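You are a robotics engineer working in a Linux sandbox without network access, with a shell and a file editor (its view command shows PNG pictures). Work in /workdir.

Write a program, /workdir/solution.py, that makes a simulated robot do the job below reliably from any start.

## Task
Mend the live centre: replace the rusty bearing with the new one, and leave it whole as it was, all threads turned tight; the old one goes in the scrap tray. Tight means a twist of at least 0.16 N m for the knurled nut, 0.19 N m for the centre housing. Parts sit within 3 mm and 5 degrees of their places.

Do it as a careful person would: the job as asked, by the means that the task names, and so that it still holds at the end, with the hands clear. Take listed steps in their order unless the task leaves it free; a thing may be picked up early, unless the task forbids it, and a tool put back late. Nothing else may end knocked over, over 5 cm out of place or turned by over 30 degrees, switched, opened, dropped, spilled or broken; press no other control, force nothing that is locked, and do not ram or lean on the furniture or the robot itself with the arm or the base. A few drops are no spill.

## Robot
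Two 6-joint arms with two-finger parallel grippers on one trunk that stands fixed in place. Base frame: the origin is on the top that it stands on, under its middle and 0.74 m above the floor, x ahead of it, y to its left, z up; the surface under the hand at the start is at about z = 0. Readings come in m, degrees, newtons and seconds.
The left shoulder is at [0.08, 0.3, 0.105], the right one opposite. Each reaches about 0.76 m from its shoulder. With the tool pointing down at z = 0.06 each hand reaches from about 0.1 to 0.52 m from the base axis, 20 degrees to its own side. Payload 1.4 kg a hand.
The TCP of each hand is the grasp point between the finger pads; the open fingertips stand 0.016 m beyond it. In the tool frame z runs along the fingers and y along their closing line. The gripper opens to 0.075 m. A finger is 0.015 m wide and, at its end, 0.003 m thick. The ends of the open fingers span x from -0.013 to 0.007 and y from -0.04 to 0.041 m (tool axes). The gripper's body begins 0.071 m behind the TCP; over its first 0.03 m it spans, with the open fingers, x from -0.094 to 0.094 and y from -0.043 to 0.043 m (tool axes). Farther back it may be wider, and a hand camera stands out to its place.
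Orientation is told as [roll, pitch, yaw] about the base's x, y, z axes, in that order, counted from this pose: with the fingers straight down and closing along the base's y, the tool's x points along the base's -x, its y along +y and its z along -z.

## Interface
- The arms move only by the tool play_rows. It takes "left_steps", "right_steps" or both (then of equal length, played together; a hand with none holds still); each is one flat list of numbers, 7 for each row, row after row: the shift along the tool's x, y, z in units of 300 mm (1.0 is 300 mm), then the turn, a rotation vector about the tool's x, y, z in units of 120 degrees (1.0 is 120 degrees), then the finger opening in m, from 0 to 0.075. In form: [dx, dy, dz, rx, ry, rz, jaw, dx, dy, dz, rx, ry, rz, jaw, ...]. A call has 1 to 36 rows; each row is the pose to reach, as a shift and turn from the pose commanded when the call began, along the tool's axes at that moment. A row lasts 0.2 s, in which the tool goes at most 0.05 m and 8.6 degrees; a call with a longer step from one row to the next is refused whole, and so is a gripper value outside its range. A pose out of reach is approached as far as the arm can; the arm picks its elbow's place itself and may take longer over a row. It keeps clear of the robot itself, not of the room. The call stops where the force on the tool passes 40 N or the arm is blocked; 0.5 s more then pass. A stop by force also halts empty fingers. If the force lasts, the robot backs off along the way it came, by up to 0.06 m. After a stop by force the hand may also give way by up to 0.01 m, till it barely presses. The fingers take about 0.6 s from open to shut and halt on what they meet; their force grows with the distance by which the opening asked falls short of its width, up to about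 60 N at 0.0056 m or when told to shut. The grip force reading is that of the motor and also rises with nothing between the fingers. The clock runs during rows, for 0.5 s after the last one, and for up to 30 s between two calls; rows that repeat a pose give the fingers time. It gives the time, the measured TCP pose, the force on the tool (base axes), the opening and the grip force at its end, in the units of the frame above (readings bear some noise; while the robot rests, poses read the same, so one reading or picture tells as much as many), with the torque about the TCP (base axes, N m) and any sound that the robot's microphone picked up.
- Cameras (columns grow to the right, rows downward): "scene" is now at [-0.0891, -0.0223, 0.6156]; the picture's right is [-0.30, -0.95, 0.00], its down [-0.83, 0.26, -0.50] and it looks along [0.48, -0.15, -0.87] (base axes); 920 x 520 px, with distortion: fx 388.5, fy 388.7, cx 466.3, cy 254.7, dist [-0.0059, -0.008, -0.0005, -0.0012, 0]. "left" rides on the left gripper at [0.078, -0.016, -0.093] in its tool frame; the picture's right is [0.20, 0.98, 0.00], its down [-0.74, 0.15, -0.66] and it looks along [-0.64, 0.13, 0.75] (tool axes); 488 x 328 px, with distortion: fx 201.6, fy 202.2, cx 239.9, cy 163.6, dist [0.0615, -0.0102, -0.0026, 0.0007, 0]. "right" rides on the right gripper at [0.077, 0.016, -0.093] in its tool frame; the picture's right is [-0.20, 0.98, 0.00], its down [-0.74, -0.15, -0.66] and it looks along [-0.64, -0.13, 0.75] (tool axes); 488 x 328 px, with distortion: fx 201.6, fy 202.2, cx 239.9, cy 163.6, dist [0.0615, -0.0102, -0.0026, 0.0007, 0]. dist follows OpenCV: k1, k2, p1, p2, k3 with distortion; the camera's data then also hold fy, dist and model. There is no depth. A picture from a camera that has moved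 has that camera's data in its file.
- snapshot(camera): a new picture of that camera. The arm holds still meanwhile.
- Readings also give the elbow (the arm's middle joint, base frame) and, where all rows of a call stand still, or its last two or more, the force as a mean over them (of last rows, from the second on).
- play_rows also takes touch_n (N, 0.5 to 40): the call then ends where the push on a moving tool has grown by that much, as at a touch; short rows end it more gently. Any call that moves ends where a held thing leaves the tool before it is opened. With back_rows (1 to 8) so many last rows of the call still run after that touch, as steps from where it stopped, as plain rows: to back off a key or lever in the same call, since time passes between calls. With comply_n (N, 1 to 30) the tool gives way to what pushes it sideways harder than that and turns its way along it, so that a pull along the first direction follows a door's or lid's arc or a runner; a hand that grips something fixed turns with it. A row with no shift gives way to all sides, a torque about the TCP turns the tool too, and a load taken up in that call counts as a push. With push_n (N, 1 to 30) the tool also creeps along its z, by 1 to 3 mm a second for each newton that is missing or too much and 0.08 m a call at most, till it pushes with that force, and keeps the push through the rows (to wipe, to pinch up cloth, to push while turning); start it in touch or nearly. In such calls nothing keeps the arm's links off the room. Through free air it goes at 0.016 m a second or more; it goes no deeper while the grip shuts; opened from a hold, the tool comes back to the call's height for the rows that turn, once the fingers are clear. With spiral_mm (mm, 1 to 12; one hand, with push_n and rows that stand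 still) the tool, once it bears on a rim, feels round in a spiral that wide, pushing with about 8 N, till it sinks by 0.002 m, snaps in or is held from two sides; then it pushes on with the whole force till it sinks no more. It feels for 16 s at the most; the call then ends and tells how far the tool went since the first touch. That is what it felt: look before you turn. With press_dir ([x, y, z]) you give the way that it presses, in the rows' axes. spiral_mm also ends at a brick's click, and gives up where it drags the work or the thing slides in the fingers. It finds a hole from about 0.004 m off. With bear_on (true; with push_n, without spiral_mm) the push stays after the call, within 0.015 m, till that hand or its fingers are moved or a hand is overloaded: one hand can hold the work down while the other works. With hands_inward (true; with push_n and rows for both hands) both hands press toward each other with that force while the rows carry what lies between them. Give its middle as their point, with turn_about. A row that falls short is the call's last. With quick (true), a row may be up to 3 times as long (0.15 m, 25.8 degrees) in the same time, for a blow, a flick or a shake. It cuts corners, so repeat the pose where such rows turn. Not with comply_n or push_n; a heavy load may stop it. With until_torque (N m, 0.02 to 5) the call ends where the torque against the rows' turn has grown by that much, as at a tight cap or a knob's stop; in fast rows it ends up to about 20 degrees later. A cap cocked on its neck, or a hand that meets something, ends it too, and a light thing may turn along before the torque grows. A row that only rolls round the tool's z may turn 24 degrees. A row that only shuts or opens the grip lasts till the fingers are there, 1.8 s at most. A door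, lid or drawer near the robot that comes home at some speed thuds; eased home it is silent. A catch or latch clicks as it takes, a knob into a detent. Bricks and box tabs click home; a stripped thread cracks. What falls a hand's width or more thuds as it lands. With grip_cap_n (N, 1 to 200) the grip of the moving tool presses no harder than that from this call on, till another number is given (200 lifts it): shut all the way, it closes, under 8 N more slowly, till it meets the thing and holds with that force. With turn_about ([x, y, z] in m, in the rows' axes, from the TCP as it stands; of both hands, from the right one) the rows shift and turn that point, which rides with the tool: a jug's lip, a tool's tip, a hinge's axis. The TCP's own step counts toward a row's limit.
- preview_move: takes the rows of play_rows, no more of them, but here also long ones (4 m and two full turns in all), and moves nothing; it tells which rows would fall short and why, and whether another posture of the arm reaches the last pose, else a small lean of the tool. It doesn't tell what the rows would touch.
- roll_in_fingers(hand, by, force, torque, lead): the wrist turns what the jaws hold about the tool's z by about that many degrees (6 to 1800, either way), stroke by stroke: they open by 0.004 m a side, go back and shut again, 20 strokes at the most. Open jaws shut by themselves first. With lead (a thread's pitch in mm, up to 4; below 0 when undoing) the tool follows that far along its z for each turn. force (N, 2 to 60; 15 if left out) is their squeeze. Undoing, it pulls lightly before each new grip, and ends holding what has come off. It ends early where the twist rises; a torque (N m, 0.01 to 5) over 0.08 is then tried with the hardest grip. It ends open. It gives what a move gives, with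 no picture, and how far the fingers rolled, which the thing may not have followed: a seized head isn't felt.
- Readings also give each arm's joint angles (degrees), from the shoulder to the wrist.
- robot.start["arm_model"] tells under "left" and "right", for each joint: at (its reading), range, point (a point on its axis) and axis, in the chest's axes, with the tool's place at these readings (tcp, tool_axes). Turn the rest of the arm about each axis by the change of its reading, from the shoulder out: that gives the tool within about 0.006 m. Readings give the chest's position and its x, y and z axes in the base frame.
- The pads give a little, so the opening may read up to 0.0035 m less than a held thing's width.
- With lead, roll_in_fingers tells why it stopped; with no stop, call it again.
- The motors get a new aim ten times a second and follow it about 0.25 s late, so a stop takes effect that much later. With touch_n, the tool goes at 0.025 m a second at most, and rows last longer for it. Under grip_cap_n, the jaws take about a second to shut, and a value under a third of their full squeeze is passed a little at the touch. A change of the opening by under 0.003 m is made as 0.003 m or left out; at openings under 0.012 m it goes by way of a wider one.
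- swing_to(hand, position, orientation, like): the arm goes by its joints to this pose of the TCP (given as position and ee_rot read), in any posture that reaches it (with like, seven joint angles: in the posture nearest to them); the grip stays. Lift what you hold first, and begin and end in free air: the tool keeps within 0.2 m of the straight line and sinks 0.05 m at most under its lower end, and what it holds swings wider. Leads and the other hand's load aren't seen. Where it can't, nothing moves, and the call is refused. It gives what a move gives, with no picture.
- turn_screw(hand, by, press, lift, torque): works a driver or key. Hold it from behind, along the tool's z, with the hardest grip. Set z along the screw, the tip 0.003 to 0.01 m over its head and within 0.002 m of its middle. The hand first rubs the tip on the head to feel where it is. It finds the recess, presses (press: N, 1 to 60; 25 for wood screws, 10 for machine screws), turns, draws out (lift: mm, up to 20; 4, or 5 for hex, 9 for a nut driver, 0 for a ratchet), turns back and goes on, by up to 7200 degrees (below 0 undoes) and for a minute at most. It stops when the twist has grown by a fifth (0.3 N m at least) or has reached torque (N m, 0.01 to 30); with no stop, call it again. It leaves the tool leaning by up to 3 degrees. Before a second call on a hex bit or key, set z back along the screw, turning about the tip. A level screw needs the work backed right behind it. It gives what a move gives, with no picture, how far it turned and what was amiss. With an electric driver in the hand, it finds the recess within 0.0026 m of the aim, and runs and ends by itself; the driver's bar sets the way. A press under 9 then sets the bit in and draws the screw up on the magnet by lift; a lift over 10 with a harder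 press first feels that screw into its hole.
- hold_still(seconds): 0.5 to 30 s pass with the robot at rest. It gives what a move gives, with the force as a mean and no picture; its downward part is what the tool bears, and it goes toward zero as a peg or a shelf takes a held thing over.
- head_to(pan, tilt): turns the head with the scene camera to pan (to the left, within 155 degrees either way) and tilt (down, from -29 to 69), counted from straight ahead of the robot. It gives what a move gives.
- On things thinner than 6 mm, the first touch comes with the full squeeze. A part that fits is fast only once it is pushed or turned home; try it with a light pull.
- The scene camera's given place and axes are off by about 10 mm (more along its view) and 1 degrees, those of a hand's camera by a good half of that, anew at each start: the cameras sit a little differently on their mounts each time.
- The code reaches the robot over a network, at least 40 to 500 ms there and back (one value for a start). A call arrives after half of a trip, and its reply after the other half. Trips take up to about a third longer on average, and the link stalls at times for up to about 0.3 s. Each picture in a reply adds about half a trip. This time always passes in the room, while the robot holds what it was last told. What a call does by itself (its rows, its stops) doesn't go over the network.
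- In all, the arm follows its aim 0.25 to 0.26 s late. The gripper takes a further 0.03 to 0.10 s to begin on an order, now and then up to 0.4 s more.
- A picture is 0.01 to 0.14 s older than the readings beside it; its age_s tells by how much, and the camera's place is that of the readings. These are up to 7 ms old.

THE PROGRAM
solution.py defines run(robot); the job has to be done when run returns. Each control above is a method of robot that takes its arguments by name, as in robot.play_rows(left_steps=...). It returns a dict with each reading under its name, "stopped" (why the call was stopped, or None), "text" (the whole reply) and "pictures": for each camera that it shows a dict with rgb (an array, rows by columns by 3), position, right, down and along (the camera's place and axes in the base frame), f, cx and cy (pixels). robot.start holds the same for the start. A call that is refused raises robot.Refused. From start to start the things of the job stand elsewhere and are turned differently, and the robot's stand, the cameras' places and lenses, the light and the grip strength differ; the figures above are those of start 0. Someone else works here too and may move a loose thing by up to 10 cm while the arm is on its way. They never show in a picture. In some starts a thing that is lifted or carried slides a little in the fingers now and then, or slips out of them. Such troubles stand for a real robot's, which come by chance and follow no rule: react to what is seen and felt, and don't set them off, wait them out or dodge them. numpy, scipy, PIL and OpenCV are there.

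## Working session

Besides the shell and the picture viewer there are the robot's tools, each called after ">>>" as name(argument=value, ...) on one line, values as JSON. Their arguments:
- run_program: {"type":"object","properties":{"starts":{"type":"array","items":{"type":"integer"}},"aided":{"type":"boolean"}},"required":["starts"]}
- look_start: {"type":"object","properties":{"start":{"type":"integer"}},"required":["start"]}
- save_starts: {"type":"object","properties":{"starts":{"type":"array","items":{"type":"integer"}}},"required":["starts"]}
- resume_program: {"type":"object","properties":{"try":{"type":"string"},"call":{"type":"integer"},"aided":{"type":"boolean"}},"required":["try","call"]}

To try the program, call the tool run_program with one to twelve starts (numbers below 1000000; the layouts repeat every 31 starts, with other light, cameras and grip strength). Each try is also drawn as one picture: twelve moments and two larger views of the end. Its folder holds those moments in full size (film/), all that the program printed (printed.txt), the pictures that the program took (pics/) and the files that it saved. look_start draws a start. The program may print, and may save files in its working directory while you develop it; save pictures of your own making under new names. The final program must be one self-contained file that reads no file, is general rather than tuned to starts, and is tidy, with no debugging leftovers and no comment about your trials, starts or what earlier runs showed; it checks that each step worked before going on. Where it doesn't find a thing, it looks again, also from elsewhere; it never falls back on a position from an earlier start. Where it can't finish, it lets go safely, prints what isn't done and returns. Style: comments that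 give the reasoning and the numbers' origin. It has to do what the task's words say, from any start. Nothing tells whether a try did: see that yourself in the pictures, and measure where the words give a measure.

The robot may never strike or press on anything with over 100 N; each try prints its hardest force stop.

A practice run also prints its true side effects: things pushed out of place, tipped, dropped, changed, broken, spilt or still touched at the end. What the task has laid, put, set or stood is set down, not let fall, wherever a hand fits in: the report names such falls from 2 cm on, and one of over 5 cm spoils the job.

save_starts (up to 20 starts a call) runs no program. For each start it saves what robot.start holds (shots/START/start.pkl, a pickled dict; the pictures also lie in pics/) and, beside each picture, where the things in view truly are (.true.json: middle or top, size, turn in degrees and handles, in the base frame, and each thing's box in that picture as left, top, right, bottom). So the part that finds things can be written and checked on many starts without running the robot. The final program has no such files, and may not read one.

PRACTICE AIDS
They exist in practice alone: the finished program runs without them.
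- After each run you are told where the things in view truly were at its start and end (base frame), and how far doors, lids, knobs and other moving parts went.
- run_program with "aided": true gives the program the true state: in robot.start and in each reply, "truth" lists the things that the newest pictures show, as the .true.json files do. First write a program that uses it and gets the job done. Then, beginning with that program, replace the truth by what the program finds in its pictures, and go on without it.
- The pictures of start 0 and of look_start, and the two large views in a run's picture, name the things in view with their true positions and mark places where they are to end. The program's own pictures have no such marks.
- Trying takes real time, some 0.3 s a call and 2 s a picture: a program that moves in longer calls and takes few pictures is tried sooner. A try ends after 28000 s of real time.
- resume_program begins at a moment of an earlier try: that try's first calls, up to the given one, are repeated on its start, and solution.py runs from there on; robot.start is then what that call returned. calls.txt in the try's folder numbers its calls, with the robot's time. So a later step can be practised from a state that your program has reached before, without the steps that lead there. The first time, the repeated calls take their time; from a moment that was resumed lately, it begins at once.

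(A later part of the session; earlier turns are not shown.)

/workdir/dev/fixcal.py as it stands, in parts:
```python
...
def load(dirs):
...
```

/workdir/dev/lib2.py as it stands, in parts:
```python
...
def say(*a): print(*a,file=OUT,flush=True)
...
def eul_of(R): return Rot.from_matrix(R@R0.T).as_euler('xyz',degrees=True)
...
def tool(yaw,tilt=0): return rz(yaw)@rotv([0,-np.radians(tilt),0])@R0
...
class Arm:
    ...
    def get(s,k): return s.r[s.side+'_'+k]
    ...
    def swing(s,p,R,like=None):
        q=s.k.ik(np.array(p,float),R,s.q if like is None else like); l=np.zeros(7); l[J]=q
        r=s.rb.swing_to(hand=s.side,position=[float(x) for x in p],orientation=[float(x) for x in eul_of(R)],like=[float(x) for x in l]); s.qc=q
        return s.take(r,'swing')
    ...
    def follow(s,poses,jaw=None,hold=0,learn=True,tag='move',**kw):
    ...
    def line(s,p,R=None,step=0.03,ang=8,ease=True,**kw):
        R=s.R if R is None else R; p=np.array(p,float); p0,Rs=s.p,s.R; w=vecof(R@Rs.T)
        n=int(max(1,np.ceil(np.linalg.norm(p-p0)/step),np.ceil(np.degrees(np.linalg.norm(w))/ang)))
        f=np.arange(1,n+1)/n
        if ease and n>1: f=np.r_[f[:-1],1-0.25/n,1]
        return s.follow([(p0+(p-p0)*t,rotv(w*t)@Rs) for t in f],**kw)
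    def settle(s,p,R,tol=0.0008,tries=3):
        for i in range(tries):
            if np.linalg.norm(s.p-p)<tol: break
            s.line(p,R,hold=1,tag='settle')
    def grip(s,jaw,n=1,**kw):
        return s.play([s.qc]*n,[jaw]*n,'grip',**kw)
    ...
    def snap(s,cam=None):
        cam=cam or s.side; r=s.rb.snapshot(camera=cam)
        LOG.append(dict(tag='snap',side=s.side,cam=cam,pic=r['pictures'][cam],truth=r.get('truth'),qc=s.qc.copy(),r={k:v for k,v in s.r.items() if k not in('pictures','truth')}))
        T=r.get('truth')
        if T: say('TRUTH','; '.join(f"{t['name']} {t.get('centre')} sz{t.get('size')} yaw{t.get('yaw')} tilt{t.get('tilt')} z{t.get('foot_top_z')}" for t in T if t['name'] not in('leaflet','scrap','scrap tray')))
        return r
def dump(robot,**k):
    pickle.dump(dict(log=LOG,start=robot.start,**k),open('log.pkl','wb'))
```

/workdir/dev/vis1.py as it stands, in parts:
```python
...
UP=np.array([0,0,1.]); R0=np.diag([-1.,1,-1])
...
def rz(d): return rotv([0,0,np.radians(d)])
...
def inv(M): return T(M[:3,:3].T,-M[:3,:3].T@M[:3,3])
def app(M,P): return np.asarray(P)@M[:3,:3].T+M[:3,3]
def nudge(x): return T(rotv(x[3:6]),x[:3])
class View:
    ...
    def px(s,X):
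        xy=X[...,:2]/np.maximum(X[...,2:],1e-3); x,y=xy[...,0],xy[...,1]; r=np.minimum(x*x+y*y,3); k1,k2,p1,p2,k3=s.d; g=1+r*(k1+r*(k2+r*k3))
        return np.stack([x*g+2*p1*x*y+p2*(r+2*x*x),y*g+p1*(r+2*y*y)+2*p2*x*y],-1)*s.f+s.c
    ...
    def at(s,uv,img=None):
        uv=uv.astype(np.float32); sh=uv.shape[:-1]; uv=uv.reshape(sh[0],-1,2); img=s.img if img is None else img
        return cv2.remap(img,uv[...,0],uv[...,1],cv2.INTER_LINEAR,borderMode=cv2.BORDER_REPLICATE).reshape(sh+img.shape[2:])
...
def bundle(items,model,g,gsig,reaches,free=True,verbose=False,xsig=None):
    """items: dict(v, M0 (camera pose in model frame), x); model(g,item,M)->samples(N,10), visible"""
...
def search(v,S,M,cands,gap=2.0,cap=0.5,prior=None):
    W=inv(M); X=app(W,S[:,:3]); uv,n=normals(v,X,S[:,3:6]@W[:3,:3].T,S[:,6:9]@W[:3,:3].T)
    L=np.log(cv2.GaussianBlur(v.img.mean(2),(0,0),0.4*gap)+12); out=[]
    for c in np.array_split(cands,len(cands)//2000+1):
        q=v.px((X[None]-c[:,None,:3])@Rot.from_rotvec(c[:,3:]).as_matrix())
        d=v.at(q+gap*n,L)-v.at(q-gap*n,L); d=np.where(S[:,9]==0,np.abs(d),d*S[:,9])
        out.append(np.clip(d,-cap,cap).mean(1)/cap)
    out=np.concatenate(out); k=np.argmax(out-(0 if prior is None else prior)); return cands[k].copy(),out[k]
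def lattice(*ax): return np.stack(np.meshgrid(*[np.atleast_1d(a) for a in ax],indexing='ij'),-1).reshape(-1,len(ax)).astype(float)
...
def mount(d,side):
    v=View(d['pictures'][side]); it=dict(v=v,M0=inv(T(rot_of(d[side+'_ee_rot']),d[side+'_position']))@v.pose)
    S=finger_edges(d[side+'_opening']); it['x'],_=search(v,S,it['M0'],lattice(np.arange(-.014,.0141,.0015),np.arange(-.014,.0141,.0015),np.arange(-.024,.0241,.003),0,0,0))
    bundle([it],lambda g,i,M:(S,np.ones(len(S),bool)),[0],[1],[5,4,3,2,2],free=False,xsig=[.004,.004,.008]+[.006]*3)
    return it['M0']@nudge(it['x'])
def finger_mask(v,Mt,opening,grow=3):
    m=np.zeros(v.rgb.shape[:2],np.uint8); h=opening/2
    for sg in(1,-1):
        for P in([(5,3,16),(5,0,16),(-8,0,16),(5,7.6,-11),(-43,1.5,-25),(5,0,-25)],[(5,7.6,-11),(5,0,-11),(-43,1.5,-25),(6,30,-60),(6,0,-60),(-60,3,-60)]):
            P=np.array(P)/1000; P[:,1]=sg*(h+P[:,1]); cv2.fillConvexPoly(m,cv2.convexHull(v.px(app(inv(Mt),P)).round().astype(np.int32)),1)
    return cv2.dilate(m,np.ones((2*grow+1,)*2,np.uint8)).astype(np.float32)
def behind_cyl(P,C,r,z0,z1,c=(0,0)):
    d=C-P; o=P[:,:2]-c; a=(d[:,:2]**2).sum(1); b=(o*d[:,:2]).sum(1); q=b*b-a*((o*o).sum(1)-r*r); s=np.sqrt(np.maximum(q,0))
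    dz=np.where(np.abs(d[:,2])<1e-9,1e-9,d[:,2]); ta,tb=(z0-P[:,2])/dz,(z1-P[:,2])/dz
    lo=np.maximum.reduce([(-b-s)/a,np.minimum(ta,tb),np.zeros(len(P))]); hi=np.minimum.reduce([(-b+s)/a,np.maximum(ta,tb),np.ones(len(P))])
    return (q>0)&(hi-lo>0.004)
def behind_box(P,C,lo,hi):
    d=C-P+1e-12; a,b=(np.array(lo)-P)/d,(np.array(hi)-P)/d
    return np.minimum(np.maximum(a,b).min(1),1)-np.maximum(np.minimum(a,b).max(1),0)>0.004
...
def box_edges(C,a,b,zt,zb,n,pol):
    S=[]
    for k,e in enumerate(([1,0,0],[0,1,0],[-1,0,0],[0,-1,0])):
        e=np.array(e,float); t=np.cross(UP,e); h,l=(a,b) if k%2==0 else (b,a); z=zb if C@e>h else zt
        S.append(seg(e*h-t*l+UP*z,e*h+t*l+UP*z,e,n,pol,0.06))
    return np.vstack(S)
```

```bash
cd /workdir/dev; cat > e6.py <<'E'
import sys; sys.path.insert(0,'/workdir/dev')
import vis1 as V
KP=np.array([80,80,80,12,12,12.])
def tz(a,names):
    T=a.r.get('truth') or []
    say('   T:','; '.join(f"{t['name']} {t['centre']} sz{t['size'][0]} yaw{t['yaw']} tilt{t['tilt']} z{t['foot_top_z']}" for t in T if any(n in t['name'] for n in names)))
def pmodel(g,it,M):
    C=M[:3,3]; S=np.vstack([V.box_edges(C,.045,.062,.01,0,16,1),V.box_edges(C,.026,.032,.034,.034,10,-1)])
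    vis=~V.behind_cyl(S[:,:3],C,0.025,0.03,0.055)&~V.behind_cyl(S[:,:3],C,0.019,0.05,0.13)
    vis[:64]&=~V.behind_box(S[:64,:3],C,(-.028,-.034,0),(.028,.034,.036))
    return S,vis&(it['v'].at(it['v'].px(V.app(V.inv(M),S[:,:3])),it['mask'])<0.5)
def run(robot):
    try: main(robot)
    finally: dump(robot)
def main(robot):
    D=pickle.load(open('/workdir/runs/007_start2/log.pkl','rb'))
    a=Arm(robot,'right',robot.hold_still(seconds=.5),D['start']); a.qc=D['log'][-1]['qc']; a.jaw=0.0
    Mt=V.mount(D['start'],'right'); H=np.array([0.19,-0.11,0]); F=V.T(np.eye(3),H); az=55.6; u=rz(az)[:,0]
    C=[np.eye(4)]
    def look():
        v=V.View(a.snap()['pictures']['right']); Tt=V.T(a.R,a.p)
        it=dict(v=v,M0=V.inv(F)@C[0]@Tt@Mt,mask=V.finger_mask(v,Mt,a.get('opening')))
        S,vis=pmodel(0,it,it['M0']); an=np.radians(np.arange(-6,6.1,.6))
        it['x'],sc=V.search(v,S[vis],it['M0'],V.lattice(0,0,[-.008,0,.008],an,an,np.radians([-6,-3,0,3,6])),gap=2.5)
        V.bundle([it],pmodel,[0],[1],[6,5,4,3,2,2],free=False,xsig=[.01]*3+[.06]*3)
        Tr=F@it['M0']@V.nudge(it['x'])@V.inv(Mt); say('  look',round(sc,2),round(it['good'],2),((Tr[:3,3]-H)*1000).round(1),eul_of(Tr[:3,:3]).round(1))
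        if it['good']>0.6: C[0]=Tr@V.inv(Tt)
    def rd(p,R):
        M=V.inv(C[0])@V.T(R,p); return M[:3,3],M[:3,:3]
    def go(p,R,fine=False,**kw):
        a.line(*rd(p,R),**kw)
        if fine: a.settle(*rd(p,R),tol=0.001,tries=2)
    P=np.array([0.12,0.04,0]); R=tool(80,33)
    a.line(a.p*[1,1,0]+UP*0.27,tool(az,35)); a.line(P+UP*0.27,R); a.line(P+UP*0.14,R,step=0.02)
    for z in(0.128,0.12,0.112,0.104):
        a.line(P+UP*z,R,hold=1,learn=False); tz(a,['housing'])
        if a.F[2]>-2: break
    a.grip(0.06); a.snap(); a.line(P+UP*0.2,R)
    a.lag=np.array([[.5,1,1.1,1.1,.9,1],[-.5,-1,-1.1,-1.1,-.9,-1]])
    a.line(H-u*0.06+UP*0.17,tool(az,25)); look()
    go(H-u*0.05+UP*0.10,tool(az,25)); look()
    go(H-u*0.05+UP*0.15,tool(az,0)); go(H+UP*0.15,tool(az,0)); look()
    z=0.1335; go(H+UP*z,tool(az,0),True); look(); go(H+UP*z,tool(az,0),True)
    A=85
    def arc(y0,y1,z0,z1,n,**kw):
        return a.follow([rd(H+UP*(z0+(z1-z0)*t),tool(az+y0+(y1-y0)*t,0)) for t in np.r_[np.arange(1,n)/n,1-.3/n,1]],learn=False,**kw)
    arc(0,-A,z,z,4,jaw=0.05)
    last=None
    for i in range(20):
        a.grip(0.0)
        if i==0:
            for k in range(3): arc(-A+3*k,-A+3*k+3,z,z,1,hold=1,tag='break')
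            arc(-A+9,A,z,z+0.0006,8,tag='turn')
        else: arc(-A,A,z,z+0.0006,8,tag='turn')
        a.grip(0.05); tz(a,['nut'])
        n=[t for t in a.r['truth'] if 'nut' in t['name']]
        if n:
            zz=n[0]['foot_top_z'][0]; z=zz+0.0185; last=(last or [])+[zz]
        if len(last or [])>4 and last[-1]<=last[-4]: arc(A,0,z,z,4); break
        arc(A,-A,z,z,8,tag='back')
    R=tool(az,0)
    spots=[(0.06+r*np.cos(np.radians(t)),-0.3+r*np.sin(np.radians(t)),t) for r,t in((.2,25),(.2,10),(.2,-5),(.2,85),(.25,85),(.2,100),(.24,-15))]
    for k,(name,zb) in enumerate((('nut',z-0.0185),('green',.106),('red',.097),('spacer',.089),('thrust',.077),('brass',.063),('rusty',.052))):
        z=zb+0.0175
        go(H+UP*0.15,R,jaw=0.05); go(H+UP*z,R,step=0.02); look(); go(H+UP*z,R,True)
        a.grip(0.0,grip_cap_n=20); tz(a,['nut','seal','red','spacer','thrust','brass','rusty'])
        go(H+UP*0.155,R,step=0.01); look(); tz(a,[name])
        x,y,t=spots[k]; P=np.array([x,y,0]); go(P+UP*0.155,tool(t,0)); go(P+UP*0.03,tool(t,0)); go(P+UP*0.012,tool(t,0),step=0.004,learn=False)
        a.grip(0.05,grip_cap_n=200); go(P+UP*0.04,tool(t,0)); a.snap(); go(P+UP*0.15,tool(t,0))
    go(H+UP*0.15,R); look(); go(H-u*0.05+UP*0.15,tool(az,20)); look(); go(H-u*0.04+UP*0.11,tool(az,25)); look()
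    a.swing(np.array([0.2,-0.45,0.25]),tool(-45,35)); a.snap('scene')
E
cat lib2.py e6.py > ../solution.py
```

```text
(no output)
```

>>> resume_program(try="runs/007_start2", call=64, aided=true)

```text
start 2: the program crashed; ended at 333 s after 184 calls; force stops 0; side effects: lc spacer on the floor; lc rusty was dropped, not set down; picture: runs/010_start2/film.png
truly, at the start (base frame, m): new bearing middle [0.187, 0.076, 0.006], turned 82.0 degrees; centre housing middle [0.19, -0.11, 0.124], turned -90.0 degrees; scrap top [0.2, -0.44, 0.004], turned -88.0 degrees; scrap tray middle [0.2, -0.44, 0.013], turned -88.0 degrees; leaflet middle [0.391, -0.203, 0.133], turned -94.0 degrees
truly, at the end (base frame, m): new bearing middle [0.187, 0.076, 0.006], turned 82.0 degrees; brass sleeve middle [0.048, -0.038, 0.007], turned 96.0 degrees; thrust race middle [0.129, -0.123, 0.006], turned -128.0 degrees; black distance ring middle [-0.379, -0.093, -0.728], turned -94.0 degrees; centre housing middle [0.052, 0.102, 0.024], turned 22.0 degrees; rusty bearing middle [0.024, -0.1, 0.006], turned -44.0 degrees; leaflet middle [0.418, -0.208, 0.133], turned -91.0 degrees; scrap tray middle [0.2, -0.44, 0.013], turned -88.0 degrees
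Traceback (most recent call last):
  File "solution.py", line 115, in run
    try: main(robot)
         ~~~~^^^^^^^
  File "solution.py", line 167, in main
    go(H+UP*0.15,R,jaw=0.05); go(H+UP*z,R,step=0.02); look(); go(H+UP*z,R,True)
                              ~~^^^^^^^^^^^^^^^^^^^^
  File "solution.py", line 133, in go
    a.line(*rd(p,R),**kw)
    ~~~~~~^^^^^^^^^^^^^^^
  File "solution.py", line 87, in line
    return s.follow([(p0+(p-p0)*t,rotv(w*t)@Rs) for t in f],**kw)
           ~~~~~~~~^^^^^^^^^^^^^^^^^^^^^^^^^^^^^^^^^^^^^^^^^^^^^^
  File "solution.py", line 76, in follow
    r=s.play(Q,[jaw]*len(Q),tag,**kw)
  File "solution.py", line 60, in play
    r=s.rb.play_rows(**{s.side+'_steps':[float(x) for x in rows]},**kw); s.qc=np.array(q); s.jaw=jw
Refused: row 1 steps farther than a row can; nothing moved
```

```bash
cd /workdir; d=$(ls -d runs/* | tail -1); grep -E 'T:|look|break|TEXT' $d/out.txt | cut -c1-190 | head -70
```

```text
   T: centre housing [0.113, 0.028, 0.078] sz0.047 yaw123.0 tilt1 z[0.0, 0.157]
   T: centre housing [0.114, 0.033, 0.08] sz0.047 yaw122.0 tilt4 z[-0.001, 0.16]
  look 0.83 1.0 [-40.1 -49.9 173.8] [ -0.1 -25.5  56.4]
  look 0.92 0.99 [-30.3 -46.4  99.2] [ -0.3 -23.4  55.6]
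  look 0.81 1.0 [  2.    1.9 148.9] [ 0.9 -1.4 55.1]
  look 0.82 1.0 [ -0.3  -2.3 133.8] [ 0.   0.5 55.2]
[break] t=109.3 p=[0.192, -0.1103, 0.1331] e=[-1.3, -0.2, -28.2] F=[-1.8, -2.0, -2.2] T=[0.08, -0.14, -0.37] o=0.0288 g=58.4 q=[45.1, -5.9, 108.3, 78.7, 90.6, 73.3] lag=[0.3, 1.0, -1.1, -1.5
[break] t=110.5 p=[0.192, -0.1103, 0.1331] e=[-1.3, 0.0, -25.6] F=[-3.4, -2.1, -1.8] T=[-0.09, -0.18, -0.37] o=0.0288 g=58.7 q=[45.1, -5.5, 108.0, 78.7, 90.4, 70.7] lag=[0.5, 1.1, -1.2, -1.6
[break] t=111.7 p=[0.1924, -0.1107, 0.133] e=[-1.3, -0.2, -22.1] F=[-3.4, -2.6, -4.2] T=[0.22, -0.18, -0.34] o=0.0288 g=58.7 q=[45.4, -4.9, 107.5, 78.6, 90.7, 67.5] lag=[0.4, 0.9, -1.1, -1.5
   T: knurled nut [0.19, -0.11, 0.121] sz0.03 yaw78.0 tilt0 z[0.115, 0.127]
   T: knurled nut [0.19, -0.11, 0.122] sz0.03 yaw-115.0 tilt0 z[0.116, 0.128]
   T: knurled nut [0.19, -0.11, 0.123] sz0.03 yaw54.0 tilt0 z[0.117, 0.129]
   T: knurled nut [0.19, -0.11, 0.124] sz0.03 yaw-138.0 tilt0 z[0.118, 0.13]
   T: knurled nut [0.19, -0.11, 0.124] sz0.03 yaw32.0 tilt0 z[0.118, 0.13]
   T: knurled nut [0.19, -0.11, 0.125] sz0.03 yaw-160.0 tilt0 z[0.119, 0.131]
   T: knurled nut [0.19, -0.11, 0.126] sz0.03 yaw7.0 tilt0 z[0.12, 0.132]
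   T: knurled nut [0.19, -0.11, 0.126] sz0.03 yaw175.0 tilt0 z[0.12, 0.132]
   T: knurled nut [0.19, -0.11, 0.127] sz0.03 yaw-17.0 tilt0 z[0.121, 0.133]
   T: knurled nut [0.19, -0.11, 0.128] sz0.03 yaw153.0 tilt0 z[0.122, 0.134]
   T: knurled nut [0.19, -0.11, 0.128] sz0.03 yaw-39.0 tilt0 z[0.122, 0.134]
   T: knurled nut [0.19, -0.11, 0.129] sz0.03 yaw127.0 tilt0 z[0.123, 0.135]
   T: knurled nut [0.19, -0.11, 0.13] sz0.03 yaw-63.0 tilt0 z[0.124, 0.136]
   T: knurled nut [0.19, -0.11, 0.13] sz0.03 yaw103.0 tilt0 z[0.124, 0.136]
   T: knurled nut [0.19, -0.11, 0.13] sz0.03 yaw-88.0 tilt0 z[0.124, 0.136]
   T: knurled nut [0.19, -0.11, 0.13] sz0.03 yaw81.0 tilt0 z[0.124, 0.136]
  look 0.82 1.0 [ -2.7  -0.3 143. ] [ 0.1  0.8 56. ]
   T: brass sleeve [0.19, -0.11, 0.07] sz0.026 yaw-90.0 tilt0 z[0.063, 0.077]; thrust race [0.19, -0.11, 0.083] sz0.032 yaw-90.0 tilt0 z[0.077, 0.089]; red bearing [0.19, -0.11, 0.102] sz0.0
  look 0.81 1.0 [  1.7   2.6 153.2] [-0.2 -0.6 55.6]
   T: knurled nut [0.192, -0.107, 0.144] sz0.03 yaw80.0 tilt1 z[0.138, 0.151]
  look 0.84 1.0 [ -1.6  -0.9 124. ] [ 0.5  0.5 56. ]
   T: brass sleeve [0.19, -0.11, 0.07] sz0.026 yaw-90.0 tilt0 z[0.063, 0.077]; thrust race [0.19, -0.11, 0.083] sz0.032 yaw-90.0 tilt0 z[0.077, 0.089]; red bearing [0.19, -0.11, 0.102] sz0.0
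  look 0.8 1.0 [ -1.2  -0.8 155.6] [-0.1 -0.  55.6]
   T: green seal [0.188, -0.111, 0.142] sz0.028 yaw-91.0 tilt1 z[0.138, 0.146]
  look 0.84 1.0 [ -0.8  -4.1 112.6] [ 0.1  1.3 55.7]
   T: brass sleeve [0.19, -0.11, 0.07] sz0.026 yaw-90.0 tilt0 z[0.063, 0.077]; thrust race [0.19, -0.11, 0.083] sz0.032 yaw-90.0 tilt0 z[0.077, 0.089]; red bearing [0.19, -0.11, 0.102] sz0.0
  look 0.79 1.0 [  1.    1.7 155.2] [-0.3 -0.8 55.5]
   T: red bearing [0.191, -0.107, 0.14] sz0.032 yaw-90.0 tilt1 z[0.135, 0.145]
  look 0.83 1.0 [ -3.6  -2.4 108.8] [ 0.7  1.  56.1]
   T: brass sleeve [0.19, -0.11, 0.07] sz0.026 yaw-90.0 tilt0 z[0.063, 0.077]; thrust race [0.19, -0.11, 0.083] sz0.032 yaw-90.0 tilt0 z[0.077, 0.089]; red bearing [0.257, -0.32, 0.005] sz0.
  look 0.79 1.0 [ 2.000e-01 -1.000e-01  1.526e+02] [-0.2  0.2 55.3]
   T: 
    TEXT: ['heard: thud, thud', 'stopped in row 5 (right hand): the held thing left the tool; the commanded pose is now the measured one']
    TEXT: ['heard: thud']
  look 0.82 0.97 [-3.2 -4.  95. ] [-0.   1.2 56. ]
   T: brass sleeve [0.19, -0.11, 0.07] sz0.026 yaw-90.0 tilt0 z[0.063, 0.077]; thrust race [0.129, -0.123, 0.006] sz0.032 yaw-128.0 tilt0 z[0.0, 0.012]; red bearing [0.257, -0.32, 0.005] sz0
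  look 0.82 0.96 [ -0.4  -0.8 153.3] [-0.2  0.1 55.2]
   T: thrust race [0.129, -0.123, 0.006] sz0.032 yaw-128.0 tilt0 z[0.0, 0.012]
    TEXT: ['stopped in row 4 (right hand): the held thing left the tool; the commanded pose is now the measured one']
  look 0.78 0.96 [-3.6 -5.5 80.8] [ 0.1  1.5 56.2]
   T: brass sleeve [0.048, -0.038, 0.007] sz0.026 yaw96.0 tilt0 z[0.0, 0.014]; thrust race [0.129, -0.123, 0.006] sz0.032 yaw-128.0 tilt0 z[0.0, 0.012]; red bearing [0.257, -0.32, 0.005] sz0
  look 0.81 0.94 [  0.3   0.8 153.6] [-0.3 -0.2 55.3]
   T: brass sleeve [0.048, -0.038, 0.007] sz0.026 yaw96.0 tilt0 z[0.0, 0.014]
    TEXT: ["right hand out of reach, approached as far as the arm can: row 2 (row 2: the arm would meet the robot's body; short by 0.029 m and 2.0 degrees)"]
    TEXT: ['right hand out of reach, approached as far as the arm can: row 1 (row 1: joint 4 at its end (1 is at the shoulder); short by 0.037 m and 2.0 degrees)']
    TEXT: ['heard: thud']
    TEXT: ['right hand out of reach, approached as far as the arm can: row 1 (row 1: joint 4 at its end (1 is at the shoulder); short by 0.136 m and 2.0 degrees)']
    TEXT: ['right hand out of reach, approached as far as the arm can: row 1 (row 1: joint 4 at its end (1 is at the shoulder); short by 0.118 m and 3.0 degrees)']
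    TEXT: ['right hand out of reach, approached as far as the arm can: row 1 (row 1: joint 4 at its end (1 is at the shoulder); short by 0.033 m and 7.0 degrees)']
```

```bash
cd /workdir; ls; ls dev runs; cat dev/lib2.py
```

```text
dev
pics
runs
shots
solution.py
start0
dev:
__pycache__
e1.py
e2.py
e3.py
e4.py
e5.py
e6.py
fing.py
fixcal.py
kin.py
lib0.py
lib1.py
lib2.py
mont.py
vis0.py
vis1.py

runs:
003_start2
004_start2
005_start2
006_start0
006_start1
006_start3
006_start4
006_start5
006_start9
007_start2
008_start3
009_start3
010_start2
import numpy as np, json, pickle, time, cv2
from scipy.spatial.transform import Rotation as Rot
UP=np.array([0,0,1.]); R0=np.diag([-1.,1,-1])
LOG=[]; OUT=open('out.txt','w')
def say(*a): print(*a,file=OUT,flush=True)
def rotv(v): return cv2.Rodrigues(np.asarray(v,float))[0]
def vecof(R): return Rot.from_matrix(R).as_rotvec()
def rot_of(e): return Rot.from_euler('xyz',e,degrees=True).as_matrix()@R0
def eul_of(R): return Rot.from_matrix(R@R0.T).as_euler('xyz',degrees=True)
def rz(d): return rotv([0,0,np.radians(d)])
def tool(yaw,tilt=0): return rz(yaw)@rotv([0,-np.radians(tilt),0])@R0
J=[0,1,3,4,5,6]
class Chain:
    def __init__(s,m,chest):
        s.at=np.array(m['at'])[J]; s.rng=np.array(m['range'])[J]; s.pt=np.array(m['point'])[J]+chest
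        s.ax=np.array(m['axis'])[J]; s.ax/=np.linalg.norm(s.ax,axis=1)[:,None]
        s.tcp=np.array(m['tcp'])+chest; u,_,v=np.linalg.svd(np.array(m['tool_axes']).T); s.R=u@v
    def fk(s,q,full=False):
        R=np.eye(3); t=np.zeros(3); P=[]; A=[]
        for j in range(6):
            P.append(R@s.pt[j]+t); A.append(R@s.ax[j])
            r=rotv(s.ax[j]*np.radians(q[j]-s.at[j])); t=R@(s.pt[j]-r@s.pt[j])+t; R=R@r
        p=R@s.tcp+t
        return (p,R@s.R,np.array(P),np.array(A)) if full else (p,R@s.R)
    def ik(s,p,R,q):
        q=np.array(q,float)
        for i in range(60):
            a,b,P,A=s.fk(q,True); e=np.r_[p-a,vecof(R@b.T)]
            if np.abs(e).max()<1e-6: return q
            Jm=np.vstack([np.cross(A,a-P).T,A.T]); d=np.degrees(np.linalg.solve(Jm.T@Jm+1e-7*np.eye(6),Jm.T@e))
            q+=d*min(1,20/np.abs(d).max())
        return None
class Arm:
    def __init__(s,robot,side,r=None,start=None):
        start=start or robot.start
        s.rb=robot; s.side=side; s.k=Chain(start['arm_model'][side],np.array(start['chest position'])); s.r=r or start; s.jaw=s.get('opening'); s.read()
        s.qc=s.q.copy(); s.lag=np.array([[.5,1,1.1,1.1,.9,1],[-.5,-1,-1.1,-1.1,-.9,-1]]); s.dir=np.zeros(6)
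    def get(s,k): return s.r[s.side+'_'+k]
    def read(s):
        s.p=np.array(s.get('position')); s.R=rot_of(s.get('ee_rot')); s.q=np.array(s.get('joint angles'))[J]
        s.F=np.array(s.get('contact_force')); s.T=np.array(s.get('ft_torque'))
    def take(s,r,tag=''):
        s.r=r; s.read(); g=s.get
        if 'commanded pose is now the measured' in r['text']: s.qc=s.q.copy()
        say(f"[{tag}] t={r['clock']} p={g('position')} e={g('ee_rot')} F={g('contact_force')} T={g('ft_torque')} o={g('opening')} g={g('grip_force')} q={s.q.tolist()} lag={(s.qc-s.q).round(1).tolist()}")
        extra=[l for l in r['text'].split('\n') if not l.startswith(('left_','right_','clock','chest','head pan','truth','right joints allow','left joints allow','stops so far'))]
        if extra: say('    TEXT:',extra)
        LOG.append(dict(tag=tag,side=s.side,qc=s.qc.copy(),r={k:v for k,v in r.items() if k not in('pictures','truth')}))
        return r
    def swing(s,p,R,like=None):
        q=s.k.ik(np.array(p,float),R,s.q if like is None else like); l=np.zeros(7); l[J]=q
        r=s.rb.swing_to(hand=s.side,position=[float(x) for x in p],orientation=[float(x) for x in eul_of(R)],like=[float(x) for x in l]); s.qc=q
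        return s.take(r,'swing')
    def play(s,Q,jaws,tag='play',**kw):
        """commanded joints, one row each"""
        for i0 in range(0,len(Q),36):
            cp,cR=s.k.fk(s.qc); rows=[]
            for q,jw in zip(Q[i0:i0+36],jaws[i0:i0+36]):
                p,R=s.k.fk(q); rows+=list(cR.T@(p-cp)/0.3)+list(np.degrees(vecof(cR.T@R))/120)+[jw]
            r=s.rb.play_rows(**{s.side+'_steps':[float(x) for x in rows]},**kw); s.qc=np.array(q); s.jaw=jw
            s.take(r,tag)
            if r['stopped']: break
        return r
    def follow(s,poses,jaw=None,hold=0,learn=True,tag='move',**kw):
        jaw=s.jaw if jaw is None else jaw
        q=s.q.copy(); off=s.qc-s.q; Q=[]; start=q.copy(); ref=q.copy(); d=np.zeros(6); run=np.zeros(6)
        for p,R in poses:
            qn=s.k.ik(np.array(p,float),R,q)
            if qn is None or np.any(qn<s.k.rng[:,0]) or np.any(qn>s.k.rng[:,1]): raise RuntimeError(f'out of reach {p} {qn}')
            for j in range(6):
                if abs(qn[j]-ref[j])>0.08:
                    sg=np.sign(qn[j]-ref[j]); run[j]=abs(qn[j]-ref[j])+(run[j] if sg==d[j] else 0); d[j]=sg; off[j]=s.lag[int(sg<0),j]; ref[j]=qn[j]
            Q.append(np.clip(qn+off,s.k.rng[:,0]+.1,s.k.rng[:,1]-.1)); q=qn
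        Q+=[Q[-1]]*hold
        if not any(k in kw for k in('comply_n','push_n','touch_n')): kw['quick']=True
        r=s.play(Q,[jaw]*len(Q),tag,**kw)
        say('      miss',(s.q-q).round(2),((s.p-poses[-1][0])*1000).round(1))
        if learn and not r['stopped']:
            for j in range(6):
                if d[j]: s.lag[int(d[j]<0),j]+=0.7*np.clip(q[j]-s.q[j],-1,1)*(1 if run[j]<8 or hold else 0.3)
        return r
    def line(s,p,R=None,step=0.03,ang=8,ease=True,**kw):
        R=s.R if R is None else R; p=np.array(p,float); p0,Rs=s.p,s.R; w=vecof(R@Rs.T)
        n=int(max(1,np.ceil(np.linalg.norm(p-p0)/step),np.ceil(np.degrees(np.linalg.norm(w))/ang)))
        f=np.arange(1,n+1)/n
        if ease and n>1: f=np.r_[f[:-1],1-0.25/n,1]
        return s.follow([(p0+(p-p0)*t,rotv(w*t)@Rs) for t in f],**kw)
    def settle(s,p,R,tol=0.0008,tries=3):
        for i in range(tries):
            if np.linalg.norm(s.p-p)<tol: break
            s.line(p,R,hold=1,tag='settle')
    def grip(s,jaw,n=1,**kw):
        return s.play([s.qc]*n,[jaw]*n,'grip',**kw)
    def wait(s,t): return s.take(s.rb.hold_still(seconds=t),'hold')
    def snap(s,cam=None):
        cam=cam or s.side; r=s.rb.snapshot(camera=cam)
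        LOG.append(dict(tag='snap',side=s.side,cam=cam,pic=r['pictures'][cam],truth=r.get('truth'),qc=s.qc.copy(),r={k:v for k,v in s.r.items() if k not in('pictures','truth')}))
        T=r.get('truth')
        if T: say('TRUTH','; '.join(f"{t['name']} {t.get('centre')} sz{t.get('size')} yaw{t.get('yaw')} tilt{t.get('tilt')} z{t.get('foot_top_z')}" for t in T if t['name'] not in('leaflet','scrap','scrap tray')))
        return r
def dump(robot,**k):
    pickle.dump(dict(log=LOG,start=robot.start,**k),open('log.pkl','wb'))
```

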